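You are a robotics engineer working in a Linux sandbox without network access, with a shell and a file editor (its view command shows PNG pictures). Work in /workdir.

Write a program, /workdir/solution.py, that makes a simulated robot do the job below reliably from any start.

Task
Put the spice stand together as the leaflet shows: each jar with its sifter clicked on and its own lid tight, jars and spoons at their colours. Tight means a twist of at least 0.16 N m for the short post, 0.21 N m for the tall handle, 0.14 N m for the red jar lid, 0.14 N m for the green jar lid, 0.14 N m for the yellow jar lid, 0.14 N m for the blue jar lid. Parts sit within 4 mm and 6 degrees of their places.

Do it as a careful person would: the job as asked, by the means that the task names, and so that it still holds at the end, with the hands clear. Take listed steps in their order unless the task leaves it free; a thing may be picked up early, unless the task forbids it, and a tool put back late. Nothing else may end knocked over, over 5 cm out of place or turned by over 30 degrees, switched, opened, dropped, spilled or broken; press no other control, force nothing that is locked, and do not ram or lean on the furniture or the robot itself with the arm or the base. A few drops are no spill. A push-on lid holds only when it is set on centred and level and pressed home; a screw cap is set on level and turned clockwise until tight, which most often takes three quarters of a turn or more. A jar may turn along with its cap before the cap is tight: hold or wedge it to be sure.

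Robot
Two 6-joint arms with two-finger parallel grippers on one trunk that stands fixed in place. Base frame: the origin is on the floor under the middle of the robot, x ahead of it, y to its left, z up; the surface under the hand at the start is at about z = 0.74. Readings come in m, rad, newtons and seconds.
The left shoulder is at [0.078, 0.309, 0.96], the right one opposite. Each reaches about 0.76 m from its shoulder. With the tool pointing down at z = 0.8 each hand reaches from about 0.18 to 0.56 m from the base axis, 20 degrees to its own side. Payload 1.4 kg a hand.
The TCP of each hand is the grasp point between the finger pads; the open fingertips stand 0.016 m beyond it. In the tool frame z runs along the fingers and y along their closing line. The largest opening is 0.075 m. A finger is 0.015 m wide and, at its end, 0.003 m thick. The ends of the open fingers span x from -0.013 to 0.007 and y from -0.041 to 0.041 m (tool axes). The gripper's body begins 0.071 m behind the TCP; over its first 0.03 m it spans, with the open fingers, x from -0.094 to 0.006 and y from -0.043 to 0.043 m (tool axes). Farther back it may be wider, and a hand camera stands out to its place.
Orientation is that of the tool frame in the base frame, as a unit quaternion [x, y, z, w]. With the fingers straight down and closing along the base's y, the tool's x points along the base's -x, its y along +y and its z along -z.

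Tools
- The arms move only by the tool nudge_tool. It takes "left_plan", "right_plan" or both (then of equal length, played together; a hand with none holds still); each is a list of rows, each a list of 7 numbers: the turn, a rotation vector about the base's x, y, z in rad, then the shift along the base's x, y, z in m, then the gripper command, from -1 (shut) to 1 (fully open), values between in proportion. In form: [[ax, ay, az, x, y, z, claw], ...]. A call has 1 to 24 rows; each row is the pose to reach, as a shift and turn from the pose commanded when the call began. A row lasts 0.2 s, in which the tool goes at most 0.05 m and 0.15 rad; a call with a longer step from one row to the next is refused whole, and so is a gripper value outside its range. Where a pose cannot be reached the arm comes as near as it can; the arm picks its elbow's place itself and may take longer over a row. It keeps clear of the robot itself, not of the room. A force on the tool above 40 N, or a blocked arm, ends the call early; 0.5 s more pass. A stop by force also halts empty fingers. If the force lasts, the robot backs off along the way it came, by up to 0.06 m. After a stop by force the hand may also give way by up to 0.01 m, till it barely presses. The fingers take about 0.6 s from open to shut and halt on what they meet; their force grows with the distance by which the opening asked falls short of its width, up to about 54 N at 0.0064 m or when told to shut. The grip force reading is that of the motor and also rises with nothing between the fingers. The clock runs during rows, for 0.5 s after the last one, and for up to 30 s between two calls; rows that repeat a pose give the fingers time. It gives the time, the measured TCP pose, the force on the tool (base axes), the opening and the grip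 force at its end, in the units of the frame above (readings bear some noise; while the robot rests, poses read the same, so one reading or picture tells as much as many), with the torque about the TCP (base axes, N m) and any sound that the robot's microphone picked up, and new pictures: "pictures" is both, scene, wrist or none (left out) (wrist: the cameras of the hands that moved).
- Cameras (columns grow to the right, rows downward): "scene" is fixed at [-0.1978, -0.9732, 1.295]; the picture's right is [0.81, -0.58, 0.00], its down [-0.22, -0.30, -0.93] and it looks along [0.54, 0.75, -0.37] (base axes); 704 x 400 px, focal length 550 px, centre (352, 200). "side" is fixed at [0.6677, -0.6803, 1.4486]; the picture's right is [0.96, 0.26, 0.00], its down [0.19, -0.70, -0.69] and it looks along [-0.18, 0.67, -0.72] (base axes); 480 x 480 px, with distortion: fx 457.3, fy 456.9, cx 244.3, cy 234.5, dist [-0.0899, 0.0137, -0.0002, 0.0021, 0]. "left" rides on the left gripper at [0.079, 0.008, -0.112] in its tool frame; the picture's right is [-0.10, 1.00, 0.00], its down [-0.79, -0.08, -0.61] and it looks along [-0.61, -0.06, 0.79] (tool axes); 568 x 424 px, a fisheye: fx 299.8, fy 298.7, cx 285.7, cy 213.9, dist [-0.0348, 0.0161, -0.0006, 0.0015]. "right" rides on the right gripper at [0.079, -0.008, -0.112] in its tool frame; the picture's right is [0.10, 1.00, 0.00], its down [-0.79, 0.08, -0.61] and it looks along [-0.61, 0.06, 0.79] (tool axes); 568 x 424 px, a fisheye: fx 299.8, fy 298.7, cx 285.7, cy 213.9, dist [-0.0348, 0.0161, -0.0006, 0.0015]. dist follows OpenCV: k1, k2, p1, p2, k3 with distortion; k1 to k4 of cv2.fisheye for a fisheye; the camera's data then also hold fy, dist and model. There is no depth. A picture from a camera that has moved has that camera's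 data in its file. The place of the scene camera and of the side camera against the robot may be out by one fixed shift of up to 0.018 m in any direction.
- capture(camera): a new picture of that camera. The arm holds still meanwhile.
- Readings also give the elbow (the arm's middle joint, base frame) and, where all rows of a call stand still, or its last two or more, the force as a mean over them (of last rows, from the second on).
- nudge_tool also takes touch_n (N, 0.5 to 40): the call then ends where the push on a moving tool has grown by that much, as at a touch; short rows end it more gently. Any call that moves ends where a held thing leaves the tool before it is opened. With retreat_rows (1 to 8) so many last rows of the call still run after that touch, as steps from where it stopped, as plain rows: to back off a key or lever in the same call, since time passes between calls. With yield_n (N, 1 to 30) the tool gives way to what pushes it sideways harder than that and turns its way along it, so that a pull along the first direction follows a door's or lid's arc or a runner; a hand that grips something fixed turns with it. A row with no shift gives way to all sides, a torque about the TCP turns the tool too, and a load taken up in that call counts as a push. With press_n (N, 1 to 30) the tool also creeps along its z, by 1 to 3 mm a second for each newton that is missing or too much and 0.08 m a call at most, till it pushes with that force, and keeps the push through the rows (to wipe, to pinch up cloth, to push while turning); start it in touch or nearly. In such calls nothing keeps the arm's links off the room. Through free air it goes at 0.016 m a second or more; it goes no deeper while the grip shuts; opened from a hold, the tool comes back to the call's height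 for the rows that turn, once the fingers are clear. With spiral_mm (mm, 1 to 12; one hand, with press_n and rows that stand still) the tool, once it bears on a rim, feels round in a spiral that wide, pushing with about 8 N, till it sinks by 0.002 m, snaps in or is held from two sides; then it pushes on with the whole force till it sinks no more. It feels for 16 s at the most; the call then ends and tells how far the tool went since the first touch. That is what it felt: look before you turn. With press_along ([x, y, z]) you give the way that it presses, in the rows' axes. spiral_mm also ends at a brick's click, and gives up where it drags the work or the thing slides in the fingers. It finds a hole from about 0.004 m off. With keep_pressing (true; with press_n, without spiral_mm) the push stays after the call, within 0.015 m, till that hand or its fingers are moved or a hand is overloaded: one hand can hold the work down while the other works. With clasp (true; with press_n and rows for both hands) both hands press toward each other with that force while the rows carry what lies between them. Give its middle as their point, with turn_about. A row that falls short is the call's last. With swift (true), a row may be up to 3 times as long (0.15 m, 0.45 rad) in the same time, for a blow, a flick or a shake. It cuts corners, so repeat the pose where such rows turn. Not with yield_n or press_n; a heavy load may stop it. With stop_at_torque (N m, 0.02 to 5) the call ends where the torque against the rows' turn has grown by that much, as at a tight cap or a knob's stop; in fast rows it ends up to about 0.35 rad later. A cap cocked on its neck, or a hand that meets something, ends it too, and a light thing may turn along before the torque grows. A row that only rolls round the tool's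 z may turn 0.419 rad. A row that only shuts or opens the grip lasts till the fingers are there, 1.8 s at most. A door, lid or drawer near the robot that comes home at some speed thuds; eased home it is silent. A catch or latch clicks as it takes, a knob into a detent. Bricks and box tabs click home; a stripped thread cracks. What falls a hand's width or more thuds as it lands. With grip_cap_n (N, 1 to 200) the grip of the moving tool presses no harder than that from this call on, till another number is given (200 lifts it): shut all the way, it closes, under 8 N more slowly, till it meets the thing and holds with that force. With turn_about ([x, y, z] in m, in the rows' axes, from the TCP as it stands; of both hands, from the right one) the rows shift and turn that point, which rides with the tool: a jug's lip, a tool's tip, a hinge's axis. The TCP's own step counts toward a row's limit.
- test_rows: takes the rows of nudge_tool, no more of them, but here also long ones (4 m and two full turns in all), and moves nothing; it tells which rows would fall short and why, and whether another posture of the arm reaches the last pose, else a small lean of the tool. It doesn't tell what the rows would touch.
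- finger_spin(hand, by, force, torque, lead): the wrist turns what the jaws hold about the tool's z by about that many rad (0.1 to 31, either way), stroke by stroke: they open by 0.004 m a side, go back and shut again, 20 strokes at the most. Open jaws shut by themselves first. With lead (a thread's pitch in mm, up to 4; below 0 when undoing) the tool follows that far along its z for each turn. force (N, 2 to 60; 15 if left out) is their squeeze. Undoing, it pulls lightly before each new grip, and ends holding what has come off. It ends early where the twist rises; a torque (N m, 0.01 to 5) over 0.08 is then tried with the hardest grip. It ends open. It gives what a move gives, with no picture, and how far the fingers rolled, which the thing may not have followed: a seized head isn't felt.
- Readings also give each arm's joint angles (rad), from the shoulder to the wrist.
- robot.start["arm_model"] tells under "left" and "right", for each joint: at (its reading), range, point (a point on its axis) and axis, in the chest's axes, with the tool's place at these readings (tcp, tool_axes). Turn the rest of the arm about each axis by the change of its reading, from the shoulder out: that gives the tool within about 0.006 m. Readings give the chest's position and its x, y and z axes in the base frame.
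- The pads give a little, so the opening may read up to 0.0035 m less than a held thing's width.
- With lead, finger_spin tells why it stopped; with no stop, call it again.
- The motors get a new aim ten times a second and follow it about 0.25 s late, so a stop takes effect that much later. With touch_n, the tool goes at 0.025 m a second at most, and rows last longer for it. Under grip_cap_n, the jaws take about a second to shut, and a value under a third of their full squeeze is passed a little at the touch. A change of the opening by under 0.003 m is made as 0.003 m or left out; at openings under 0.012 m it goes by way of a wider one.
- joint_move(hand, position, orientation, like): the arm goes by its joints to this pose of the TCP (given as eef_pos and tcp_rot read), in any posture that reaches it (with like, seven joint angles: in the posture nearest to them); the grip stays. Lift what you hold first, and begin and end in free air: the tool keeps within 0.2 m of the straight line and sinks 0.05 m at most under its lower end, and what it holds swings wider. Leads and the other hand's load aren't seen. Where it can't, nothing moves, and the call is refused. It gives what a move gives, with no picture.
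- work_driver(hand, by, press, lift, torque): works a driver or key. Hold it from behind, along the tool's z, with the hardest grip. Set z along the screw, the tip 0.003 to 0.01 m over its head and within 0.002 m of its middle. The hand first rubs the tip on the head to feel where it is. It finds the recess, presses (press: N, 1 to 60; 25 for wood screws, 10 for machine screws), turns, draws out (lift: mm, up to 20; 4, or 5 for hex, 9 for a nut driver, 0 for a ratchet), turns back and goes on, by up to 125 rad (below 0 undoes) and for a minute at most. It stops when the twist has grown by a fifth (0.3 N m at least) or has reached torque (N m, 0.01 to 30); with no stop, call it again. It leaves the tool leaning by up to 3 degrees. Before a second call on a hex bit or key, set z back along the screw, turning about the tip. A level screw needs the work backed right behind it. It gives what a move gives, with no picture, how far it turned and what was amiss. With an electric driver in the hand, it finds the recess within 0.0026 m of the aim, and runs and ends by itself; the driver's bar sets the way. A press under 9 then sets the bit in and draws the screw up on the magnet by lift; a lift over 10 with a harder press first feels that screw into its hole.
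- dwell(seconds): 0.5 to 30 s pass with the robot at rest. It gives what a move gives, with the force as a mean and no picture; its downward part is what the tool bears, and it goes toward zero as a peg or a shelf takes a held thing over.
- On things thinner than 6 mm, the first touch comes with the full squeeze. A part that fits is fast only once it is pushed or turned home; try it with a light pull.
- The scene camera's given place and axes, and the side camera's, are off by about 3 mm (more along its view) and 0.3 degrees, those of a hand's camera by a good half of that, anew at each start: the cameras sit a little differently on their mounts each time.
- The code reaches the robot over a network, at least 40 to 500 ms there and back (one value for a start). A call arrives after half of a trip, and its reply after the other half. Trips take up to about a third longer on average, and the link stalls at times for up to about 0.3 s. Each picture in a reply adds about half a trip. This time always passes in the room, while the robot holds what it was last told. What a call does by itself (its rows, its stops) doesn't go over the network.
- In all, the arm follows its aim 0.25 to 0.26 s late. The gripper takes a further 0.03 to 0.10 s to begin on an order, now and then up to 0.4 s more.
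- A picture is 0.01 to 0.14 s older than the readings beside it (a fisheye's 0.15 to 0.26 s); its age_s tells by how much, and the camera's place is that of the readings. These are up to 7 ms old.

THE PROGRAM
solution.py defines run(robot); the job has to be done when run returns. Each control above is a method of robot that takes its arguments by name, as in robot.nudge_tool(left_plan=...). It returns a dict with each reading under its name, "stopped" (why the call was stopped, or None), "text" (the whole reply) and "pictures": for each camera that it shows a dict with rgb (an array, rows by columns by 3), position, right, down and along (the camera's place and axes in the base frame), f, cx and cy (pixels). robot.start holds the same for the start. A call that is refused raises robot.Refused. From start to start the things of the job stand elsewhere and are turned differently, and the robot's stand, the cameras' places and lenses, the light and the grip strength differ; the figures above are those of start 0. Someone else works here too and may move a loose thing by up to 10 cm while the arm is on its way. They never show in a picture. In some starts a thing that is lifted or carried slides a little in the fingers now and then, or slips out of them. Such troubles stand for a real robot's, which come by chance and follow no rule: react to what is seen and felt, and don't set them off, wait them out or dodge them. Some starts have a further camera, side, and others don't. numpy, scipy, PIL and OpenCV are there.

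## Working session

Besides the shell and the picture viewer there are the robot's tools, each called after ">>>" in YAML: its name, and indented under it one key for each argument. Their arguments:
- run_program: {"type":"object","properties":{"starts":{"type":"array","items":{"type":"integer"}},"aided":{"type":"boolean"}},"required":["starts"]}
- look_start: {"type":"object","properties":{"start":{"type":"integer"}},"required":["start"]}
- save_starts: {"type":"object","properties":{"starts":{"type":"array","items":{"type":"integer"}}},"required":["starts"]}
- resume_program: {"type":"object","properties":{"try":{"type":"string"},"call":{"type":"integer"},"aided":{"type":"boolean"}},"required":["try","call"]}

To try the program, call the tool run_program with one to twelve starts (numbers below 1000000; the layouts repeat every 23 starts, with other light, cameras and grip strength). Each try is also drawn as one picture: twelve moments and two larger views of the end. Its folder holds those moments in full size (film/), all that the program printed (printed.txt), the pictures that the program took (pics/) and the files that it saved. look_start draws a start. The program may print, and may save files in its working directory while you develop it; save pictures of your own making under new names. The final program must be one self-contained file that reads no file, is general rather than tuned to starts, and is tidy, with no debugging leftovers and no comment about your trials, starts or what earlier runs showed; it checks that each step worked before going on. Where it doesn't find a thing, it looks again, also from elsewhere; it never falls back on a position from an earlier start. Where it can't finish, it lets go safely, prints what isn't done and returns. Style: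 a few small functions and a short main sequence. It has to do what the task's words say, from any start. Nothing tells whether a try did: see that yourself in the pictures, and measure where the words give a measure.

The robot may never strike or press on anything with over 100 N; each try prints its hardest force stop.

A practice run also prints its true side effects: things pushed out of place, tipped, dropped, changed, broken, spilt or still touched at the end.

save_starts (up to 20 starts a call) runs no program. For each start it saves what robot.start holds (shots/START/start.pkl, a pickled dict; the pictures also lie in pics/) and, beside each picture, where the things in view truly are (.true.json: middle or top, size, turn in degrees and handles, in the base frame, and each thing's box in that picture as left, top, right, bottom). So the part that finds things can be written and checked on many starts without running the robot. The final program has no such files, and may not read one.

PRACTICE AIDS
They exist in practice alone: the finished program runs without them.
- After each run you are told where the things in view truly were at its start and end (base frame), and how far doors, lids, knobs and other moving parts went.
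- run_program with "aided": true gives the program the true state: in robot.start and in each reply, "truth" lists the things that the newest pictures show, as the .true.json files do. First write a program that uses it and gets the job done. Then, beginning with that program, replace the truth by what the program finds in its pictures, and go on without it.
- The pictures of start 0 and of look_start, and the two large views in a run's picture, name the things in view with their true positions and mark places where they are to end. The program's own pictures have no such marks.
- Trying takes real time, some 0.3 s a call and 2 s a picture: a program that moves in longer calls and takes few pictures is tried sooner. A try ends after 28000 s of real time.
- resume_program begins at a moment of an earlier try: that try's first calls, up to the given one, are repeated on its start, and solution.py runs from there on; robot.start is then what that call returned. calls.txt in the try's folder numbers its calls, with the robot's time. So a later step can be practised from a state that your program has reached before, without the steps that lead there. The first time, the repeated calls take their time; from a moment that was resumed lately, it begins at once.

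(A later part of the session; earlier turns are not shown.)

```bash
cd /workdir && cat src/d_scene.py src/e_arm.py
```

```text
# ---------------------------------------------------------------- what the robot knows

DEG = np.pi / 180
ARM_SPREAD = np.r_[np.array([0.5, 0.7, 0.7, 1.3, 1.4, 3]) * DEG,      # joint offsets
                   np.array([0, 1, 1, 5, 5, 0]) * DEG,                # sag per metre of lever
                   np.array([0.1, 0.1, 0.1, 0.2, 0.2, 0.25]) * DEG,   # what differs from posture to posture
                   np.full(3, 0.25 * DEG), np.full(3, 1.5 * MM)]      # the camera on its mount
CLUES = {"base": [("white", 45, BASE_TOP * Z, 3)],      # shade, size of its patch, where it is on the part, tries
         "plate": [("blue", 22, HOLES["blue"] + PLATE_TOP * Z, 6)],
         "lid": [(None, 14, 20 * MM * Z, 4)],
         "sifter": [("white", 11, 9 * MM * Z, 6)],
         "jar": [(None, 16, 55 * MM * Z, 4)],
         "spoon": [(None, 12, 65 * MM * Z, 4)],
         "handle": [("wood", 14, 48 * MM * Z, 8)],
         "post": [("wood", 11, 25 * MM * Z, 4), ("white", 5, 50 * MM * Z, 5)]}
CELL = 4 * MM
GRID = np.stack(np.meshgrid(np.arange(0.1, 0.9, CELL), np.arange(-0.6, 0.6, CELL), [0], indexing="ij"), -1)[:, :, 0]


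def cells(points):
    """Columns and rows of points in the GRID."""
    return np.rint((points - GRID[0, 0])[..., 1::-1] / CELL).astype(np.int32)


def sigma(tilt, yaw, slide, height):
    return np.array([tilt * DEG, tilt * DEG, yaw * DEG, slide * MM, slide * MM, height * MM])


class Table:
    parent, slot = None, slice(0, 6)

    def __init__(self):
        self.local = shift([0.5, 0, TABLE])

    @property
    def pose(self):
        return self.local

    def spot(self, xy, yaw=0.0):
        """The pose on the table top under this point."""
        return self.pose @ shift([*(xy[:2] - self.pose[:2, 3]), 0]) @ about(Z, yaw)


class Scene:
    """The arms' calibration and the poses of all parts, kept by one Kalman filter."""

    def __init__(self, arms):
        self.arms, self.table = arms, Table()
        self.base, self.plate, self.post, self.handle = (Part(k) for k in ("base", "plate", "post", "handle"))
        self.jars, self.lids, self.spoons = ([Part(k, c) for c in COLOURS] for k in ("jar", "lid", "spoon"))
        self.sifters = [Part("sifter") for _ in COLOURS]
        self.all = [self.base, self.plate, *self.lids, *self.jars, *self.spoons, *self.sifters, self.handle, self.post]
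        self.steps = [[self.post], [self.plate], [self.handle], self.jars, self.sifters, self.lids, self.spoons]
        seats = [(self.post, self.base, BASE_TOP * Z), (self.plate, self.post, POST_TOP * Z),
                 (self.handle, self.post, (POST_TOP + PLATE_TOP) * Z)]
        for c, jar, sifter, lid, spoon in zip(COLOURS, *self.steps[3:]):
            seats += [(jar, self.plate, HOLES[c] - POST_TOP * Z), (spoon, self.plate, SOCKETS[c] - POST_TOP * Z),
                      (sifter, jar, SIFTER_FOOT * Z), (lid, jar, LID_FOOT * Z)]
        for part, holder, place in seats:
            part.holder, part.seat = holder, shift(place)
        for k, arm in enumerate(arms):
            arm.slot = slice(6 + 24 * k, 30 + 24 * k)
        for k, part in enumerate(self.all):
            part.slot = slice(54 + 6 * k, 60 + 6 * k)
        self.spread = np.diag(np.r_[sigma(0.05, 1, 10, 2), ARM_SPREAD, ARM_SPREAD, np.zeros(6 * len(self.all))] ** 2)

    @property
    def known(self):
        return [part for part in self.all if part.found]

    def put(self, part, pose, parent, doubt, at=None):
        """Says where a part is and what it rests on or is held by."""
        part.parent, part.local, part.lost = parent, inv(parent.pose) @ pose, False
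        self.spread[part.slot] = self.spread[:, part.slot] = 0
        self.loosen(part, doubt, at)

    def loosen(self, part, doubt, at=None):
        """Allows for a motion of the part, given in the frame at."""
        root = adjoint(inv(part.pose) @ (shift(part.middle) if at is None else at)) * doubt
        self.spread[part.slot, part.slot] += root @ root.T

    def jostle(self, part):
        """Allows for the play of a seated part and of all that bears it, after it has been pushed on."""
        plays = {"jar": sigma(0.3, 0, 1.2, 0), "plate": sigma(0.1, 2, 0.3, 0), "base": sigma(0, 0, 0.5, 0)}
        if part.seated:
            self.loosen(part, sigma(0.2, 0, 0.05, 0.7))
        while (part := part.holder) and part.found:
            self.loosen(part, plays.get(part.kind, np.zeros(6)))

    def influence(self, thing):
        """How the filter's state moves a part or a hand, in the base frame."""
        S = np.zeros((6, len(self.spread)))
        if thing in self.arms:
            S[:, thing.slot][:, :18] = screws(thing.side, thing.q) @ thing.slack(thing.q)
        elif thing:
            S = self.influence(thing.parent)
            S[:, thing.slot] = adjoint(thing.pose)
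        return S

    def seen_from(self, view, part):
        """How the filter's state moves a part against the camera, in the part's frame."""
        S, arm = self.influence(part), view.arm
        S[:, arm.slot] -= np.c_[screws(arm.side, view.q) @ arm.slack(view.q), adjoint(view.pose)]
        S = adjoint(inv(part.pose)) @ S
        S[2] *= not part.round
        return S

    def correct(self, H, miss, noise):
        gain = np.linalg.solve(H @ self.spread @ H.T + noise, H @ self.spread).T
        step = gain @ miss
        self.spread -= gain @ H @ self.spread
        self.spread = (self.spread + self.spread.T) / 2
        for arm in self.arms:
            arm.error = arm.error + step[arm.slot]
        for thing in self.known + [self.table]:
            thing.local = thing.local @ twist(step[thing.slot])

    def rods(self, but=None):
        return np.vstack([np.zeros((0, 9))] + [part.rods() for part in self.known if part is not but])

    def measure(self, view, part, enough=0.5):
        """Fits one part to a picture. Gives the share of its edges that were found, or None if that tells nothing."""
        S, others = self.seen_from(view, part), self.rods(but=part)
        spread, step = S @ self.spread @ S.T, np.zeros(6)
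        for narrow in (1, 0.2, 0):
            outline = Outline(view, part, part.pose @ twist(step), others)
            if len(outline) < 14:
                return None
            if narrow:
                step = step + best_step([outline], spread * narrow)
        offset, found = outline.edges()
        J = np.einsum("mi,mij->mj", outline.normal, outline.slope)
        miss, sight = offset + J @ step, apply(inv(part.pose), view.pose[:3, 3])
        scale = view.focal[0] / norm(sight) * MM
        same = 4 if part.parent in self.arms else 1     # a held part shows the same errors in each picture
        shared = np.c_[np.full(len(J), 0.3 + 0.12 * scale), 0.25 * outline.normal, 0.003 * same * J[:, 3:] @ sight,
                       J @ adjoint(shift(part.height / 2 * Z)) * sigma(0.25 * same, 0.2 * same, 0.12, 0.12)]
        model, trust = J @ spread @ J.T + shared @ shared.T, found * 1.0
        for width in (2.0, 1.2, 0.9, 0.9):
            noise = (0.6 + 0.15 * scale) ** 2 / (trust + 1e-6)
            left = noise * np.linalg.solve(model + np.diag(noise), miss)
            trust = found / (1 + (left / width / (0.8 + 0.15 * scale)) ** 2) ** 2
        support = (trust > 0.3).mean()
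        if support >= enough:
            self.correct(J @ S, miss, shared @ shared.T + np.diag(noise))
            view.place()
        elif outline.share < 0.4:
            return None
        return support

    def absorb(self, view, first=None):
        """Takes in all that a picture shows. Gives, for each part in sight, the share of its edges found."""
        arm = view.arm
        fade, local = arm.fade(view.q), arm.slot.start + np.arange(12, 18)
        self.spread[local] *= fade
        self.spread[:, local] *= fade
        self.spread[local, local] += ARM_SPREAD[12:18] ** 2 * (1.1 - fade ** 2)
        arm.error[12:18] *= fade
        arm.seen_at = view.q
        view.place()
        support = {}
        for part in sorted(self.known, key=lambda p: (p.kind in ("post", "handle", "jar"), p is first)):
            if norm(part.middle - view.pose[:3, 3]) < 0.5:
                share = self.measure(view, part)
                if part in (first, self.base, self.plate) and share is not None and share < 0.5:
                    share = self.catch(view, part)
                if share is not None:
                    support[part] = share
        if self.plate.seated and self.plate in support:
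            support[self.base] = max(support.get(self.base, 0), support[self.plate])
        return support

    def catch(self, view, part):
        """Fits a part that may have shifted more than was allowed for. A mounted plate shifts with the base."""
        mover = self.base if part is self.plate and part.seated else part
        free = mover.parent is not self.table or not mover.round
        for doubt, enough in ((sigma(1.5 * free, 3, 1.5, free), 0.5), (sigma(5 * free, 10, 4, 3 * free), 0.55)):
            spread = self.spread.copy()
            self.loosen(mover, doubt)
            if (share := self.measure(view, part, enough) or 0) >= enough:
                return share
            self.spread = spread
        return self.measure(view, part, 0.36)

    def calibrate(self, views):
        """Finds the joints' offsets from spots that several pictures show alike."""
        sift, features, pairs = cv2.SIFT_create(500, contrastThreshold=0.03), [], []
        for view in views:
            grey = cv2.cvtColor(view.rgb, cv2.COLOR_RGB2GRAY)
            bright = cv2.erode((cv2.blur(grey, (7, 7)) > 60).astype(np.uint8), np.ones((5, 5)))
            bright[int(0.75 * len(grey)):] = 0
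            spots, looks = sift.detectAndCompute(grey, bright)
            if len(spots) > 10:
                rays = view.rays(np.array([s.pt for s in spots]) - 0.25)
                pairs += [(views.index(view), k, *rays[a.queryIdx], *others[a.trainIdx])
                          for k, others, their in features for a, b in cv2.BFMatcher().knnMatch(looks, their, 2)
                          if a.distance < 0.7 * b.distance]
                features.append((views.index(view), rays, looks))
        pairs = np.array(pairs)
        scale = np.tile(ARM_SPREAD * (np.arange(24) // 6 != 2), 2)
        free = np.flatnonzero(scale)

        def misses(x):
            for arm, error in zip(self.arms, (np.eye(48)[:, free] @ x * scale).reshape(2, 24)):
                arm.error = error
            for view in views:
                view.place()
            A, B = np.array([view.pose for view in views])[pairs[:, :2].T.astype(int)]
            a, b = (np.einsum("nij,nj->ni", T[:, :3, :3], pairs[:, k:k + 3]) for T, k in ((A, 2), (B, 5)))
            line = unit(A[:, :3, 3] - B[:, :3, 3])
            return (np.cross(a, b) * line).sum(1) / np.hypot(norm(np.cross(line, a)), norm(np.cross(line, b)))

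        x = np.zeros(len(free))
        for width in (0.06, 0.03, 0.015, 0.008, 0.005, 0.004):
            miss = misses(x)
            J = np.transpose([(misses(x + 0.01 * step) - miss) * 100 for step in np.eye(len(x))])
            weight = 1 / (1 + (miss / width) ** 2) ** 2
            weight *= 60 / weight.sum() / 0.003 ** 2
            spread = np.linalg.inv(J.T * weight @ J + np.eye(len(x)))
            x = x - spread @ (J.T * weight @ miss + x)
        misses(x)
        self.spread[np.ix_(free + 6, free + 6)] = spread * np.outer(scale[free], scale[free])

    def clues(self, part, views, area, shade, size, height, count):
        """The likeliest places for a patch of this shade, in a top view made from all pictures."""
        points = GRID + height * Z
        total, seen = np.zeros((2, *GRID.shape[:2]), np.float32)
        for view in views:
            picture = view.shades[..., SHADES.index(shade)].astype(np.float32) / 255
            if shade == "wood":
                picture = cv2.erode(picture, np.ones((5, 5))) * norm(view.edges[1].astype(np.float32)) / 127
            free = (view.shades[..., SHADES.index("lit")] > 200).astype(np.uint8)
            free[int(0.62 * len(free)):] = 0
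            for other in self.known:
                if other is not part:
                    hull = cv2.convexHull(view.pixels(apply(other.pose, other.shape.skin)).astype(np.int32))
                    cv2.fillConvexPoly(free, hull, 0)
            pixels = view.pixels(points).astype(np.float32)
            free = cv2.remap(cv2.erode(free, np.ones((7, 7))), pixels, None, cv2.INTER_NEAREST)
            weight = (norm(points - view.pose[:3, 3]) / 0.3) ** -3 * free
            total += weight * cv2.remap(picture, pixels, None, cv2.INTER_LINEAR)
            seen += weight
        top = total / (seen + 0.1)
        heat = cv2.GaussianBlur(top, (0, 0), size / 4) - (0.8 + 1 / size) * cv2.GaussianBlur(top, (0, 0), size / 1.8)
        heat[~area], places = -1, []
        for _ in range(count):
            places.append(points.reshape(-1, 3)[heat.argmax()])
            heat[norm(points - places[-1]) < max(2.2 * size, 25) * MM] = -1
        return places

    def rate(self, part, pose, views, doubt):
        """Moves a supposed pose onto the edges of several pictures. Gives the evidence, which has to come
        from all sides of the part, and the better pose."""
        others = self.rods(but=part)
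        outlines = [o for o in (Outline(view, part, pose, others, 40) for view in views) if len(o) > 8]
        if not outlines:
            return 0.0, pose
        root = adjoint(inv(pose) @ shift(apply(pose, part.height / 2 * Z))) * doubt
        root[2] *= not part.round
        step = best_step(outlines, root @ root.T)
        evidence = np.concatenate([o.match(step[None], 1)[0] for o in outlines])
        rows = np.vstack([o.rows for o in outlines])
        sides = (rows[:, 1] > 0) + 2 * np.minimum(rows[:, 2] / part.height * 3, 2).astype(int) * (pose[2, 2] < 0.7)
        counts = np.bincount(sides)
        means = np.maximum(np.bincount(sides, evidence) + 0.3, 0.3) / (counts + 4)
        return np.exp(np.average(np.log(means), weights=np.minimum(counts, 12))), pose @ twist(step)

    def guesses(self, part, views, area, rest):
        """Rough fits of a part in this rest at all likely places, each with the views that show it best."""
        lying = rest[2, 2] < 0.7
        for shade, size, mark, count in CLUES[part.kind]:
            mark = apply(rest, mark)
            height = self.table.pose[2, 3] + mark[2]
            for place in self.clues(part, views, area, shade or part.colour, size, height, count):
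                near = sorted((v for v in views if v.shows(place[None] + 0.01 * Z, self.rods(but=part))[0]),
                              key=lambda v: norm(v.pose[:3, 3] - place))[:5]
                slide = 18 if lying and part.height > 0.08 else min(size, 13)
                for yaw in circle(12 if lying or not part.round else 1):
                    pose = self.table.spot(place, yaw) @ shift(mark * [-1, -1, 0]) @ rest
                    yield *self.rate(part, pose, near[:3], sigma(0, 10, slide, 0)), near

    def find(self, part, views, area, ruled_out=()):
        """Searches the pictures for a loose part within an area of the GRID. Gives the evidence and the pose."""
        found = [(evidence * all(norm(apply(pose, part.height / 2 * Z) - place) > 0.03 for place in ruled_out), pose, near)
                 for rest in part.attitudes() for evidence, pose, near in self.guesses(part, views, area, rest)]
        for doubt, keep in ((sigma(0, 6, 6, 0), 16), (sigma(0, 3, 2, 0), 8), (sigma(0, 1, 1, 0), 3)):
            doubt = doubt + sigma(3, 0, 0, 2) * (part.kind == "plate")
            found = sorted(found, key=lambda f: -f[0])[:keep]
            found = [(*self.rate(part, self.settled(part, pose), near, doubt), near) for _, pose, near in found]
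        evidence, pose, _ = max(found, key=lambda f: f[0])
        return evidence, self.settled(part, pose)

    def respin(self, part, view):
        """Finds how a spoon has turned in its socket."""
        poses = [part.pose @ about(Z, yaw) for yaw in circle(12)]
        _, pose = max((self.rate(part, pose, [view], sigma(2, 12, 0.5, 1)) for pose in poses), key=lambda f: f[0])
        self.put(part, pose, part.holder, sigma(2, 8, 0.6, 2))

    def settled(self, part, pose):
        """The nearest pose in which a loose part rests on the table."""
        if part.kind == "plate":
            return pose
        axis = pose[:3, 2]
        spot = self.table.spot(apply(pose, part.height / 2 * Z), np.arctan2(-axis[1], -axis[0]))
        return spot @ part.rest(axis[2] < 0.7)


# ---------------------------------------------------------------- moving an arm

GIVE = 1.13 / np.array([80, 80, 80, 10, 10, 10])            # rad between a joint and its aim for each N m
DRAG = np.array([5, 16, 9, 8, 9, 6]) / 1000                 # rad by which a moving motor trails its aim
BACKLASH = np.array([2.5, 0.9, 0.3, 0.3, 1.3, 0.7]) / 1000  # rad by which a moving link trails its motor
OPEN = 75 * MM


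class Trouble(Exception):
    """A step did not go as planned."""


def stride(A, B):
    """The way from one pose to another, in the longest rows that the robot takes."""
    return np.maximum(norm(B[..., :3, 3] - A[..., :3, 3]) / 0.045, norm(rotvec(inv(A) @ B)) / 0.135)


def between(A, B, count):
    """Poses on the straight line from A to B."""
    share = np.arange(1, count + 1)[:, None] / count
    return frame(A[:3, :3] @ turn(share * rotvec(inv(A) @ B)), A[:3, 3] + share * (B - A)[:3, 3])


class Arm:
    """One arm. Its true joint angles differ from the readings q by the backlash and by the calibration in error."""
    parent = None

    def __init__(self, robot, hand):
        self.robot, self.hand, self.side = robot, hand, 1 if hand == "left" else -1
        self.error, self.lean, self.seen_at = np.zeros(24), np.zeros(6), np.full(6, 9.0)
        self.q, self.bias, self.opening, self.load = None, np.zeros(6), OPEN, None
        self.width, self.origin, self.snapped = 0, None, False
        self.read(robot.start)
        self.aim = self.q

    def read(self, reply):
        q = np.delete(reply[self.hand + "_joint angles"], 2)
        point = fk(self.side, q)[:3, 3]
        J = jacobian(self.side, q, point)
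        q = q + J.T @ np.linalg.solve(J @ J.T + 0.15 ** 2 * np.eye(3), reply[self.hand + "_eef_pos"] - point)
        if self.q is not None:
            self.lean = np.clip(self.lean + (q - self.q) / BACKLASH, -1, 1)
        self.q, self.gap, self.reply = q, reply[self.hand + "_finger_gap"], reply
        self.snapped |= any(line.startswith("heard") and "snap" in line for line in reply["text"].splitlines())

    def fade(self, q):
        return np.exp(-norm(q - self.seen_at) / 0.4)

    def slack(self, q):
        """How the calibration changes the joint angles in this posture."""
        lever = jacobian(self.side, q, apply(fk(self.side, q), np.array([-0.04, 0, -0.1])))[2]
        return np.hstack([np.eye(6), np.diag(lever), np.eye(6) * self.fade(q)])

    def offset(self, q):
        return self.slack(q) @ self.error[:18]

    @property
    def joints(self):
        return self.q - self.lean * BACKLASH + self.offset(self.q)

    @property
    def pose(self):
        return fk(self.side, self.joints)

    def reset(self):
        """Makes the joints aim at where they are."""
        pose = fk(self.side, self.q)
        try:
            self.read(self.robot.joint_move(hand=self.hand, position=pose[:3, 3].tolist(),
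                                            orientation=Rotation.from_matrix(pose[:3, :3]).as_quat().tolist(),
                                            like=np.insert(self.q, 2, 0).tolist()))
            self.aim = ik(self.side, pose)[0]
        except self.robot.Refused:
            self.aim = self.q

    def send(self, aims, openings=None, pictures="none", **options):
        """Plays the joints' aims as rows. Gives the reason for a stop, if there was one."""
        rows, last = [], self.aim
        for q, opening in zip(np.clip(aims, *LIMITS.T), openings or [self.opening] * len(aims)):
            count = int(1.1 * stride(fk(self.side, last), fk(self.side, q)) + 1)
            rows += [[*step, 2 * opening / OPEN - 1] for step in np.linspace(last, q, count + 1)[1:]]
            last, self.opening = q, opening
        for batch in np.array_split(rows, (len(rows) + 23) // 24):
            start, poses = fk(self.side, self.aim), fk(self.side, batch[:, :6])
            plan = np.c_[rotvec(poses[:, :3, :3] @ start[:3, :3].T), (poses - start)[:, :3, 3], batch[:, 6]]
            self.read(self.robot.nudge_tool(**{self.hand + "_plan": plan.tolist()}, pictures=pictures, **options))
            if reason := self.reply["stopped"] or "out of reach" * ("out of reach" in self.reply["text"]):
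                self.reset()
                return reason
            self.aim = batch[-1, :6]
        return None

    def aims(self, path, pace=np.inf):
        """Aims that lead the joints along a path, ahead of them by their friction and backlash."""
        aims, last, lean = [], self.joints, self.lean
        for q in path:
            lean = np.clip(lean + (q - last) / 0.0007, -1, 1)
            lead = lean * (DRAG + BACKLASH) + self.bias - self.offset(q - self.error[:6])
            count = int(stride(fk(self.side, last), fk(self.side, q)) / pace + 1)
            aims += list(np.linspace(last, q, count + 1)[1:] + lead)
            last = q
        return aims

    def drive(self, path, pace=0.9):
        """Goes through free air along a path of the joints, and learns by how much it falls short."""
        aims = self.aims(path, pace)
        if self.send(aims + aims[-1:]):
            raise Trouble(f"the {self.hand} arm was stopped")
        self.bias = np.clip(self.bias + 0.4 * (path[-1] - self.joints), -0.04, 0.04)

    def glide(self, pose, pace=0.5):
        """Goes straight to a pose."""
        start = self.pose
        self.drive(ik(self.side, between(start, pose, int(stride(start, pose) / 0.4 + 1)))[0], pace)

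    def settle(self, pose, point=np.zeros(3), within=0.8 * MM):
        """Glides to a pose, and tries again till a point of the tool frame stands where it should."""
        for k in range(9):
            self.glide(pose, 0.3)
            if norm((apply(self.pose, point) - apply(pose, point)) * [1, 1, 0.4]) < within + (k / 8) ** 2 * 4 * MM:
                return
        raise Trouble(f"the {self.hand} hand does not get where it should")

    def push(self, poses, forces, point=np.zeros(3), pace=0.25, **options):
        """Goes through poses in touch with something, bearing on it with forces at a point of the tool frame."""
        forces = np.broadcast_to(forces, (len(poses), 3))
        path = ik(self.side, np.array(poses))[0]
        aims = [aim + GIVE * (force @ jacobian(self.side, q, apply(pose, point)))
                for aim, q, pose, force in zip(self.aims(path), path, poses, forces)]
        count = int(stride(fk(self.side, self.aim), fk(self.side, aims[0])) / pace + 1)
        return self.send([*np.linspace(self.aim, aims[0], count + 1)[1:], *aims[1:], aims[-1]], **options)

    @property
    def force(self):
        return np.array(self.reply[self.hand + "_force"])

    def moment(self, axis):
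        """The torque that the hand meets about an upright axis through this point."""
        return self.reply[self.hand + "_moment"][2] + np.cross(self.pose[:3, 3] - axis, self.force)[2]

    def relax(self):
        """Stops bearing on anything."""
        self.send([self.q + self.bias] * 2)

    def jaws(self, opening, force=None):
        self.opening = opening
        self.send([self.aim] * 3, **({"grip_cap_n": force} if force else {}))

    def picture(self):
        self.send([self.aim], pictures="wrist")
        return View(self, self.reply["pictures"][self.hand])
```

```bash
cd /workdir && cat src/f_plan.py
```

```text
# ---------------------------------------------------------------- planning

SHELF_FRONT, SHELF_TOP = 0.16, 0.86      # the robot's own stand
SKY = TABLE + JAR_TOP + 0.015            # over this height nothing that lies loose can be met
AROUND = (0, 15, 28, 36, 44, 53, 65, 77, 90, 105, 120, 131, 138, 145)
GRIPS = {   # places along the axis as (height, radius, cost), the tool's tilts, depths of the pads, grip force
    "base": ([(23, 3.9, 0)], (0, 15, 30, 42), (12,), 50),
    "post": ([(6, 13.5, 1.5), (13, 13.5, 0.3), (21, 13.5, 0), (30, 13.5, 0), (53, 3.9, 1.5)], AROUND, (15, 9, 3), 40),
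    "handle": ([(7, 11, 1.5), (36, 7.4, 0.2), (46, 7.4, 0), (56, 7.3, 0), (84, 15, 1)], AROUND, (13, 8, 3), 40),
    "plate": ([(16, 9.7, 0)], (0, 12, 24, 36, 46), (11,), 45),
    "jar": ([(45, 23, 1), (64, 23, 0), (86, 18, 0.6)], (0, 12, 24, 35, 45, 55, 66, 78), (11, 6), 30),
    "sifter": ([(5, 18.5, 0)], (0, 10, 20, 30, 40, 48), (15.5, 13.5, 12), 25),
    "lid": ([(12, 22.9, 0)], (0, 10, 20, 30, 40, 48), (14, 11, 8), 35),
    "spoon": ([(58, 5.25, 0)], (48, 55, 62, 69, 76, 90), (15, 13, 11), 30),
    "press": ([(8.7, 0, 0)], (0, 10, 20, 30, 40), (16, 17, 18, 19), 40)}
SPINS = about(Z, circle(24))
PLAY = 5 * MM        # the least room beside each open finger
Grips = namedtuple("Grips", "tools widths costs points blind")
Move = namedtuple("Move", "arm part grip tool goal")
Stroke = namedtuple("Stroke", "arm tool width span cost")
Fit = namedtuple("Fit", "mouth rest slack push spacing")    # mouth, rest: heights where a part enters and is let go
FITS = {kind: Fit(mouth * MM, rest * MM, slack * MM, push, spacing * MM) for kind, mouth, rest, slack, push, spacing in (
    ("post", 12, 5, 4, 2, 0.55), ("plate", 20, 0, 5, 0.5, 0.8), ("handle", 12, 5, 4, 2, 0.6), ("jar", 48, 0, 6, 1.5, 1.1),
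    ("sifter", 6, 1.5, 2, 1.5, 0.55), ("lid", 18.7, 5.5, 7, 1.5, 0.7), ("spoon", 62, 15, 10, 0.3, 0.85))}
PRESSES = {"post": 3, "handle": 3, "sifter": 30, "lid": 25}     # newtons downward while a part is worked


def blindness(part, tool, width):
    """The cost of seeing little of a tall part, above all of its lower half, when it is held so."""
    eye = apply(tool, EYE)
    points = part.shape.outline(eye)[:, :3]
    points = points[~hidden(points, eye, part.shape.rods) & ~screened(points, eye, tool, width)]
    lower = (points[:, 2] < part.height / 2).sum()
    return 0 if part.height < 0.05 else 3 * max(1 - lower / 20, 0) ** 2 if len(points) > 17 else np.inf


@cache
def grips(kind, colour, use=None):
    """The ways to hold a part: tool poses in its frame, by grip and by spin about the gripped axis."""
    part, (places, tilts, depths, _) = Part(kind, colour), GRIPS[use or kind]
    part.parent = namedtuple("Origin", "pose")(np.eye(4))
    tilts = {*(-t for t in tilts), *(t for t in tilts if kind != "spoon" or t > 65)}    # or the fingers meet its bowl
    rows = []
    for centre in SOCKETS.values() if kind == "plate" else [np.zeros(3)]:
        for height, radius, cost in places:
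            for tilt in sorted(tilts):
                for depth in depths:
                    point = centre + height * MM * Z
                    tools = shift(point) @ SPINS @ tool_pose(np.zeros(3), 0, tilt * DEG) @ shift(-depth * MM * Z)
                    balls = hand_balls(0, 2 * radius * MM)
                    gap = (part.distance(apply(tools, balls[:, :3])) - balls[:, 3]).min(1)
                    costs = np.where(gap > -0.4 * MM, cost + 0.004 * depth ** 2, np.inf)
                    if np.isfinite(costs).any():
                        rows.append((tools, 2 * radius * MM, costs, point, [blindness(part, tools[0], 2 * radius * MM)]))
    return Grips(*map(np.array, zip(*rows)))


def patch(parts):
    """The borders of the piece of table on which these parts lie."""
    points = np.vstack([apply(part.pose, part.shape.skin) for part in parts])[:, :2].astype(np.float32)
    return ConvexHull(cv2.approxPolyDP(cv2.convexHull(points), 0.004, True)[:, 0]).equations


def remoteness(points):
    """How far points lie from the nearer shoulder, seen from above."""
    return np.min([norm((points - shoulder(side))[..., :2]) for side in (1, -1)], 0)


def outside(borders, points):
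    return points[..., :2] @ borders[:, :2].T + borders[:, 2]


def own_gap(side, centres, radii):
    """How far balls keep from the robot's shelf, the arm's mount and the other arm where it is parked."""
    shelf = np.maximum(centres[..., 0] - SHELF_FRONT, centres[..., 2] - SHELF_TOP)
    mount = np.maximum(norm((centres - shoulder(side))[..., :2]) - 0.06, centres[..., 2] - 1.0)
    other = norm(centres - [0.22, -0.34 * side, 1.08]) - 0.135
    return (np.min([shelf, mount, other], 0) - radii).min(-1) - 0.005


def aim_gap(arm, q, opening, press=0):
    """The same for the pose that has to be commanded to get these joint angles and this push downward.
    The robot also stops where a joint stays too far behind its aim."""
    ahead = -press * GIVE * jacobian(arm.side, q, fk(arm.side, q)[..., :3, 3])[..., 2, :] if press else 0 * q
    q = q - arm.error[:6] + ahead
    return np.min([own_gap(arm.side, *arm_balls(arm.side, q, opening)) - 0.004 - 0.0002 * press,
                   margin(q) + 0.02, 0.34 - np.abs(ahead).max(-1)], 0)


class Planner:
    """Finds holds, free spots and ways that keep the arms clear of everything. Only the patch of table
    within the hull is known to be free."""

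    def __init__(self, scene):
        self.scene, self.hull, self.taboo = scene, np.array([[0, 0, -1.0]]), []
        self.random, self.whim, self.ghosts = np.random.default_rng(0), 0, []

    def fixed_gap(self, arm, centres, radii):
        """How far balls keep from the table, from what may stand around the patch, and from the robot."""
        height, beyond = centres[..., 2] - self.scene.table.pose[2, 3], outside(self.hull, centres) - 0.025
        slope = (height[..., None] - 1.7 * beyond) / 2
        around = np.where(self.hull[:, 0] > 0.35, slope, np.maximum(slope, height[..., None] - 0.045)).min(-1)
        room = np.minimum(np.where(beyond.max(-1) > 0, around, 1), height) - radii
        return np.minimum(room.min(-1), own_gap(arm.side, centres, radii))

    @staticmethod
    def part_gaps(parts, centres, radii):
        """How far balls keep from each of the parts, up to 25 mm."""
        gaps = np.full((*centres.shape[:-2], len(parts)), 0.025)
        low, high = centres.min(-2) - 0.07, centres.max(-2) + 0.07
        for k, part in enumerate(parts):
            close = ((low < part.middle + part.reach) & (high > part.middle - part.reach)).all(-1)
            points = centres[close]
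            near = norm(points - part.middle) < part.reach + radii + 0.025
            gap = np.full(near.shape, np.inf)
            gap[near] = part.distance(points[near])
            gaps[close, k] = np.minimum((gap - radii).min(-1), 0.025)
        return gaps

    @staticmethod
    def balls(arm, q, opening):
        """Centres and radii of the arm and its load."""
        centres, radii = arm_balls(arm.side, q, opening)
        if not arm.load:
            return centres, radii
        skin = apply(fk(arm.side, q) @ arm.load.local, arm.load.shape.skin)
        return np.concatenate([centres, skin], -2), np.r_[radii, np.zeros(skin.shape[-2])]

    def gap(self, arm, q, opening):
        """How far the arm and its load keep from everything."""
        centres, radii = self.balls(arm, q, opening)
        gaps = self.part_gaps([part for part in self.scene.known if part is not arm.load], centres, radii)
        return np.min([self.fixed_gap(arm, centres, radii), aim_gap(arm, q, opening), gaps.min(-1, initial=1)], 0)

    def depth(self, arm, q):
        """How far the arm or its load reaches down under the SKY."""
        centres, radii = self.balls(arm, q, OPEN)
        return np.maximum(SKY - (centres[..., 2] - radii).min(-1), 0)

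    def shortfall(self, arm, tools, widths):
        """How far back from these tool poses the hand has to stay for its open fingers to clear the table."""
        tips = hand_balls(arm.side, widths + 2 * PLAY)[..., np.r_[0:3, len(FINGER):len(FINGER) + 3], :]
        low = (apply(tools, tips[..., :3])[..., 2] - tips[..., 3]).min(-1) - self.scene.table.pose[2, 3]
        return np.maximum(1 * MM - low, 0) / np.maximum(-tools[..., 2, 2], 0.2)

    def rate(self, arm, part, tools, widths, rise, clearing=5, press=0, leeway=0):
        """The cost of having the hand on a part at these tool poses; each loose part in the way adds to it."""
        ways = np.stack([tools, tools @ shift(-0.025 * Z), tools @ shift(-0.06 * Z), shift(rise * Z) @ tools], 1)
        q, spare = ik(arm.side, ways)
        others = [other for other in self.scene.known if other is not part] + self.ghosts
        costs = np.full(len(tools), np.inf)
        ok = np.flatnonzero(spare.min(1) > 0.07 - 13 * leeway)
        ok = ok[self.fixed_gap(arm, *arm_balls(arm.side, q[ok, 0], widths[ok])) > -0.3 * MM - leeway]
        for way, force in ((0, 0), (2, 0), (0, press))[:3 if press else 2]:
            ok = ok[aim_gap(arm, q[ok, way], widths[ok] + 2 * PLAY * (not force), force) > -leeway]
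        centres, radii = arm_balls(arm.side, q[ok], widths[ok, None] + 2 * PLAY)
        body = slice(2 * len(FINGER), None)
        fixed = self.fixed_gap(arm, centres[..., body, :], radii[body]).min(1)
        gaps = self.part_gaps(others, centres, radii).min(1)
        blocked = (gaps < 0.5 * MM - leeway) & np.array([other.loose for other in others], bool)
        least = np.minimum(fixed, np.where(blocked, 1, gaps).min(1, initial=1))
        costs[ok] = (np.where(least > 0.5 * MM - leeway, 0, np.inf) + np.maximum(1 - least / 0.008, 0) ** 2
                     + np.where(blocked, clearing, 0).sum(1) + 6 * np.maximum(0.3 - spare[ok].min(1), 0)
                     + 0.8 * (1 + tools[ok, 2, 2]) + 3 * tools[ok, 2, 1] ** 2
                     + (self.shortfall(arm, tools[ok], widths[ok]) / (3 * MM)) ** 2)
        return costs

    def holds(self, part, pose, rise=0.03, clearing=5, use=None, press=0):
        """The cost of each arm, grip and spin on a part at this pose."""
        ways = grips(part.kind, part.colour, use)
        own = ways.costs
        if part.spins(pose) and part.parent is not part.holder:
            own = np.broadcast_to(own.min(1, keepdims=True), own.shape)
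        costs = np.full((2, *own.shape), np.inf)
        grip, spin = np.nonzero(np.isfinite(own))
        for k, arm in enumerate(self.scene.arms):
            tools = pose @ ways.tools[grip, spin]
            costs[k, grip, spin] = self.rate(arm, part, tools, ways.widths[grip], rise, clearing, press)
        others = [other for other in self.scene.known if other is not part]
        skin = apply(pose, part.shape.skin)
        crowding = 1 - self.part_gaps(others, skin[None], np.zeros(len(skin))).min(initial=0.025) / 0.025
        return costs + own / 2 + crowding + self.whim * self.random.random((2, len(own), 1))

    def stroke(self, part, use=None, spans=range(2, 16)):
        """The hold that best works a seated part, and the clockwise angle by which it can turn it at a time."""
        ways = grips(part.kind, part.colour, use)
        costs = self.holds(part, part.pose, 0.005, np.inf, use, PRESSES[part.kind]) + 8 * (1 + ways.tools[..., 2, 2])
        costs[:, ways.widths < ways.widths.max()] = np.inf
        worst = np.maximum.accumulate([np.roll(costs, step, 2) for step in range(16)])
        total = np.array([worst[span] + 20 / max(span, 1) for span in spans])
        span, arm, grip, spin = np.unravel_index(total.argmin(), total.shape)
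        return Stroke(self.scene.arms[arm], ways.tools[grip, spin], ways.widths[grip], spans[span] * 15 * DEG, total.min())

    def facings(self):
        """The turns of the plate on its post that best let the hands work at all lids and sockets,
        even if it ends up turned a little more or less."""
        model = Planner(Scene(self.scene.arms))
        scene, model.hull, yaws, costs = model.scene, self.hull, circle(24)[:6], []
        scene.put(scene.base, self.scene.post.pose @ inv(scene.post.seat), self.scene.table, np.zeros(6))
        for yaw in yaws:
            scene.plate.seat = shift(POST_TOP * Z) @ about(Z, yaw)
            for part in sum(scene.steps[:-1], []):
                scene.put(part, part.place, part.holder, np.zeros(6))
            works = [model.stroke(lid).cost for lid in scene.lids]
            works += [2 * model.holds(s, s.place @ shift(FITS["spoon"].rest * Z), 0.06, np.inf).min() for s in scene.spoons]
            costs.append(np.minimum(works, 50).sum())
        return yaws[np.argsort(costs + 0.25 * (np.roll(costs, 1) + np.roll(costs, -1))), None] + circle(4)

    def hemmed(self, part, pose):
        """Whether no hand could take a part from here once the stand is built."""
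        stand = Part("stand")
        stand.parent, self.ghosts = self.scene.base, [stand]
        cost = self.holds(part, pose).min()
        self.ghosts = []
        return cost == np.inf

    def room(self, part, avoid):
        """How far each point of the GRID keeps from the other parts, the circles to avoid and the patch's borders."""
        free = (outside(self.hull, GRID).max(-1) < 0.02).astype(np.uint8)
        for other in self.scene.known:
            if other is not part:
                cv2.fillConvexPoly(free, cv2.convexHull(cells(apply(other.pose, other.shape.skin))), 0)
        for centre, radius in [*avoid, *self.taboo]:
            cv2.circle(free, cells(centre).tolist(), int(radius / CELL), 0, -1)
        return CELL * cv2.distanceTransform(free, cv2.DIST_L2, 5)

    def spots(self, part, avoid, count=5, turns=6):
        """Poses in which a part could wait on the table: the roomiest few for each way to stand or lie."""
        room, poses = np.minimum(self.room(part, avoid) - part.radius, 0.06), []
        awkward = 0.4 * np.maximum(np.abs(remoteness(GRID) - 0.4) - 0.06, 0)
        rests = [part.rest(False)] * (part.kind != "spoon")
        if part.long or part.lying:
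            rests += [about(Z, yaw) @ part.rest(True) for yaw in circle(turns) + 0.2 + self.whim]
        for rest in rests:
            axis = apply(rest, np.outer(np.linspace(0, part.height, 5), Z))[:, :2]
            least = np.min([np.roll(room, steps, (0, 1)) for steps in np.rint(-axis / CELL).astype(int)], 0)
            merit = np.where(least > 0.01, least - awkward, -1)
            for _ in range(count):
                if merit.max() > -1:
                    point = GRID.reshape(-1, 3)[merit.argmax()]
                    merit[norm(GRID - point) < 0.06] = -1
                    poses.append(self.scene.table.spot(point) @ rest)
        return poses

    def route(self, part, goals, rise, avoid):
        """The cheapest chain of picks and set-downs that brings a part to one of the goals."""
        def node(pose, rise=0.03):
            costs = self.holds(part, pose, rise)
            puts = costs + ways.blind if pose[2, 2] > 0.7 else costs
            return pose, costs, puts.min(2, keepdims=True) if part.spins(pose) else puts

        def cost(chain):
            return sum(3 + (a[1] + b[2]).min() for a, b in zip(chain, chain[1:]))

        def cheapest(chains):
            return min(chains, key=cost)

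        ways, moves = grips(part.kind, part.colour), []
        rolls = np.arange(3 if part.round and part.lying else 1) * 5 * DEG
        first = min(map(node, part.pose @ about(Z, rolls)), key=lambda start: start[1].min())
        ends = [node(goal, rise) for goal in goals]
        chain = cheapest([[first, end] for end in ends])
        for excess, count, turns in ((6.5, 5, 6), (20, 12, 12)):
            if cost(chain) > excess + first[1].min() + min(end[2].min() for end in ends):
                stops = [stop for stop in map(node, self.spots(part, avoid, count, turns)) if stop[1].min() < np.inf]
                tails = [cheapest([[stop, end] for end in ends]) for stop in stops]
                tails += [cheapest([[stop, *tail] for tail in tails]) for stop in stops]
                chain = cheapest([chain] + [[first, *tail] for tail in tails])
        if not np.isfinite(cost(chain)):
            return []
        for a, b in zip(chain, chain[1:]):
            arm, grip, spin = np.unravel_index((a[1] + b[2]).argmin(), a[1].shape)
            last = b[1][arm, grip].argmin() if part.spins(b[0]) else spin
            tools = np.stack([a[0] @ ways.tools[grip, spin], b[0] @ ways.tools[grip, last]])
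            moves.append((Move(self.scene.arms[arm], part, grip, inv(part.pose) @ tools[0], b[0]), tools))
        return moves

    def clearing(self, blocker, avoid, depth):
        """The next move that takes a part out of the way."""
        spots = self.spots(blocker, avoid, 4 if blocker.lying else 6) if depth < 2 else []
        spots = [spot for spot in spots if not self.hemmed(blocker, spot)] or spots
        return self.next_move(blocker, spots, 0.03, avoid, depth + 1) if spots else None

    def unblock(self, moves, rise, avoid, depth):
        """The first of these moves, or, where a part is in their way, the move that clears it."""
        base, blockers = self.scene.base, []
        avoid = [*avoid, (base.middle, base.radius + 0.022)]
        for move, tools in moves:
            arm, part = move.arm, move.part
            others = [other for other in self.scene.known if other is not part and other.loose]
            width = 0 if move.grip is None else grips(part.kind, part.colour).widths[move.grip] + 2 * PLAY
            q = ik(arm.side, np.vstack([tools, shift(rise * Z) @ tools, *(tools @ shift(-s * Z) for s in (0.025, 0.06))]))[0]
            gaps = self.part_gaps(others, *arm_balls(arm.side, q, width)).min(0)
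            blockers += [other for other, gap in zip(others, gaps) if gap < 0.5 * MM]
            centres, radii = arm_balls(arm.side, q, OPEN)
            avoid += [(c, r) for row in centres for c, r in zip(row, radii) if c[2] - r < SKY]
            avoid.append((apply(move.goal, part.height / 2 * Z), part.reach))
        return self.clearing(blockers[0], avoid, depth) if blockers else moves[0][0]

    def next_move(self, part, goals, rise, avoid=(), depth=0):
        """The first move on a part's way to one of the goals: its own, or that of a part in the way."""
        base = self.scene.base
        if moves := self.route(part, goals, rise, [*avoid, (base.middle, base.radius + 0.022)]):
            return self.unblock(moves, rise, avoid, depth)
        return self.pull(part) if remoteness(part.middle) > 0.55 and part.kind not in ("jar", "plate") else None

    def berth(self):
        """The next move that brings the base within easy reach: its own, or that of a part in its way."""
        base, others = self.scene.base, [part for part in self.scene.known if part is not self.scene.base]
        points = GRID[::3, ::3].reshape(-1, 3)
        points = points[(remoteness(points) < 0.44) & (points[:, 0] > 0.375) & (outside(self.hull, points).max(-1) < -0.06)]
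        steps = (points - base.middle) * [1, 1, 0]
        lanes = base.middle + np.linspace(0, 1, 6)[:, None] * steps[:, None]
        gaps = np.array([norm((lanes[:, :, None] - apply(part.pose, part.shape.skin))[..., :2]).min(-1) for part in others])
        blocked = gaps.min(-1) < np.minimum(gaps[..., 0] - 0.004, base.radius + 0.022)
        costs = 25 * norm(steps) + [{"plate": 99, "jar": 1.5}.get(part.kind, 1) for part in others] @ blocked
        best = (costs + self.whim * self.random.random(len(costs))).argmin()
        avoid = [(point, base.radius + 0.025) for point in lanes[best]]
        if blocked[:, best].any():
            moves = (self.clearing(others[k], avoid, 0) for k in np.flatnonzero(blocked[:, best]))
            return next(filter(None, moves), None)
        goal, ways = shift(steps[best]) @ base.pose, grips("base", None)
        costs = self.holds(base, base.pose, 0.005) + self.holds(base, goal, 0.005)
        k, grip, spin = np.unravel_index(costs.argmin(), costs.shape)
        move = Move(self.scene.arms[k], base, grip, ways.tools[grip, spin], goal)
        return self.unblock([(move, np.stack([base.pose, goal]) @ move.tool)], 0.005, avoid, 0)

    def pull(self, part):
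        """A move that draws a far part nearer, with the shut fingertips bearing on its top."""
        yaw, pitch, roll = (a.ravel() * DEG for a in np.meshgrid(
            [-15, 0, 15], [35, 45, 55, 62, 67, 72], [-105, -90, -60, 0, 60, 90, 105]))
        height, radius, _ = np.array(min(GRIPS[part.kind][0], key=lambda place: place[2])) * MM
        top = apply(part.pose, height * Z) + radius * Z if part.lying else apply(part.pose, part.height * Z)
        best, least = None, np.inf
        for arm in self.scene.arms:
            back = unit((shoulder(arm.side) - part.middle) * [1, 1, 0])
            spot = top + 0.003 * Z
            tools = tool_pose(spot, np.arctan2(-back[1], -back[0]) + yaw, pitch, roll) @ shift(-14.5 * MM * Z)
            ways = np.stack([tools, shift(0.015 * Z) @ tools, shift(0.05 * back) @ tools], 1)
            q, spare = ik(arm.side, ways)
            centres, radii = arm_balls(arm.side, q, 0)
            others = [other for other in self.scene.known if other is not part]
            blocked = self.part_gaps(others, centres, radii).min(1) < 0.003
            costs = (blocked @ [5 if other.loose else 99 for other in others]
                     + 10 * np.maximum(0.2 - spare.min(1), 0) + pitch + np.abs(yaw) + self.whim * self.random.random(len(yaw)))
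            costs[(spare.min(1) < 0.02) | (self.fixed_gap(arm, centres, radii).min(1) < 0.002)] = np.inf
            if costs.min() < min(least, 99):
                k, least = costs.argmin(), costs.min()
                best = Move(arm, part, None, inv(part.pose) @ tools[k], shift(0.05 * back) @ part.pose), ways[k]
        return best and self.unblock([best], 0.015, [], 0)

    def vantages(self, part, count, arms=None):
        """Arms and tool poses that show a part closely, each from another side."""
        yaw, pitch, roll, back = (a.ravel() for a in np.meshgrid(
            [-0.6, 0, 0.6], [0, 0.35, 0.7, 1.0], [-1.6, -0.8, 0, 0.8, 1.6], [0.09, 0.12, 0.15, 0.19, 0.23]))
        options = []
        for arm in arms or [arm for arm in self.scene.arms if not arm.load]:
            heading = np.arctan2(*(part.middle - shoulder(arm.side))[1::-1])
            tools = tool_pose(part.middle, heading + yaw, pitch, roll) @ shift(np.outer(-back, Z))
            q, spare = ik(arm.side, tools)
            q = q[spare > 0.12]
            for tool in fk(arm.side, q[(self.gap(arm, q, OPEN) > 0.02) & (self.depth(arm, q) == 0)]):
                eye = apply(tool, EYE)
                covered = hidden(apply(part.pose, part.shape.skin), eye, self.scene.rods(but=part)).mean()
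                options.append([norm(eye - part.middle) / 0.08 + 6 * covered, unit(eye - part.middle), arm, tool])
        chosen = []
        while options and len(chosen) < count:
            _, sight, *place = min(options, key=lambda option: option[0])
            chosen.append(place)
            for option in options:
                option[0] += 4 * max(option[1] @ sight, 0) ** 2
        return chosen

    def descent(self, arm, tool):
        """Heights over a pose from which to look on the way down: first from the SKY, then from the pose."""
        rises = np.arange(0.02, self.depth(arm, ik(arm.side, tool)[0]) + 0.015, 0.01)
        q, spare = ik(arm.side, shift(np.outer(rises, Z)) @ tool)
        clear = self.gap(arm, q, arm.gap if arm.load else arm.opening) > 0.008
        return [*rises[(spare > 0.07) & clear][-1:], 0]


class Way:
    """A way for an arm to the joint angles in end that leads over or round everything, and keeps a jar upright."""

    def __init__(self, planner, arm, end):
        self.planner, self.arm, self.ends = planner, arm, np.array([arm.joints, end])
        self.opening = arm.gap if arm.load else arm.opening
        self.jar = arm.load and arm.load.kind == "jar" and not arm.load.lying
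        self.tools, self.rooms = fk(arm.side, self.ends), planner.gap(arm, self.ends, self.opening)
        self.limits = LIMITS.T + [[0.06, 0.06, 0.36, 0.06, 0.06, 0.06], [-0.06] * 6]
        self.clearance = 0.018

    def solve(self, tools):
        return np.clip(ik(self.arm.side, tools)[0], *self.limits)

    def tilts(self, tools):
        """The turns that would set the held jar upright."""
        axes = (tools @ self.arm.load.local)[..., :3, 2]
        return unit(np.cross(axes, Z)) * np.arccos(np.minimum(axes[..., 2:], 1))

    def level(self, q):
        """The nearest joint angles that tilt the jar no more than it is tilted at the ends."""
        if not self.jar:
            return q
        tools = fk(self.arm.side, q)
        tilts = self.tilts(tools)
        excess = unit(tilts) * np.maximum(norm(tilts) - norm(self.tilts(self.tools)).max(), 0)[..., None]
        return self.solve(frame(turn(excess) @ tools[..., :3, :3], tools[..., :3, 3]))

    def leg(self, a, b):
        rows = int(stride(*fk(self.arm.side, np.array([a, b]))) / (0.55 if self.arm.load else 0.72) + 1)
        return np.vstack([a, self.level(np.linspace(a, b, 2 * rows + 1)[1:-1]), b])

    def free(self, *corners):
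        """Whether the arm keeps its distance along these corners; near an end it keeps what it has there."""
        path = np.vstack([self.leg(a, b) for a, b in zip(corners, corners[1:])])
        tools = fk(self.arm.side, path)
        if self.jar and (norm(self.tilts(tools)).max() > norm(self.tilts(self.tools)).max() + 15 * DEG
                         or stride(tools[:-1], tools[1:]).max() > 1):
            return False
        gone = np.array([stride(end, tools) for end in self.tools])
        needed = np.minimum(self.clearance, (self.rooms[:, None] + self.clearance / 3 * gone).min(0) - 0.002)
        return (self.planner.gap(self.arm, path, self.opening) >= needed).all()

    def hop(self):
        """The lowest free way that goes up, across and down, if need be by the arm's own side."""
        A, B = self.tools
        across = stride(shift((B - A)[2, 3] * Z) @ A, B) > 1
        ups, downs = np.array([0, 0.03, 0.06, 0.1, 0.15]) + across * self.planner.depth(self.arm, self.ends)[:, None]
        aside = tool_pose([0.33, 0.2 * self.arm.side, 1.04], -0.35 * self.arm.side, 0.3)
        for via in ([], [aside]):
            for up, down in sorted(((a, b) for a in ups for b in downs), key=sum):
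                tools = [shift(up * Z) @ A] * int(up > 0) + via + [shift(down * Z) @ B] * int(down > 0)
                if self.free(*(corners := [self.ends[0], *map(self.solve, tools), self.ends[1]])):
                    return corners
        return None

    def wander(self):
        """Grows a tree of free legs from each end, till the two can be joined."""
        random, trees = self.planner.random, [[[q]] for q in self.ends]
        bounds = np.clip([self.ends.min(0) - 0.6, self.ends.max(0) + 0.6], *self.limits)
        for k in range(800):
            aim, own = random.uniform(*bounds), k % 2
            branch = min(trees[own], key=lambda b: norm(b[-1] - aim))
            branch = [*branch, self.level(branch[-1] + random.uniform(0.08, 0.6) * unit(aim - branch[-1]))]
            if self.free(*branch[-2:]):
                trees[own].append(branch)
                mate = min(trees[1 - own], key=lambda b: norm(b[-1] - branch[-1]))
                if self.free(branch[-1], mate[-1]):
                    return self.shorten(mate + branch[::-1] if own else branch + mate[::-1])
        return None

    def shorten(self, corners):
        k = next((k for k in range(len(corners) - 1, 1, -1) if self.free(corners[0], corners[k])), 1)
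        return corners[:1] + self.shorten(corners[k:]) if len(corners) > 1 else corners

    def path(self):
        for self.clearance, search in ((0.018, self.hop), (0.012, self.hop), (0.015, self.wander), (0.006, self.wander)):
            if corners := search():
                return np.vstack([self.leg(a, b)[::2] for a, b in zip(corners, corners[1:])])[1:]
        raise Trouble(f"no free way for the {self.arm.hand} arm")
```

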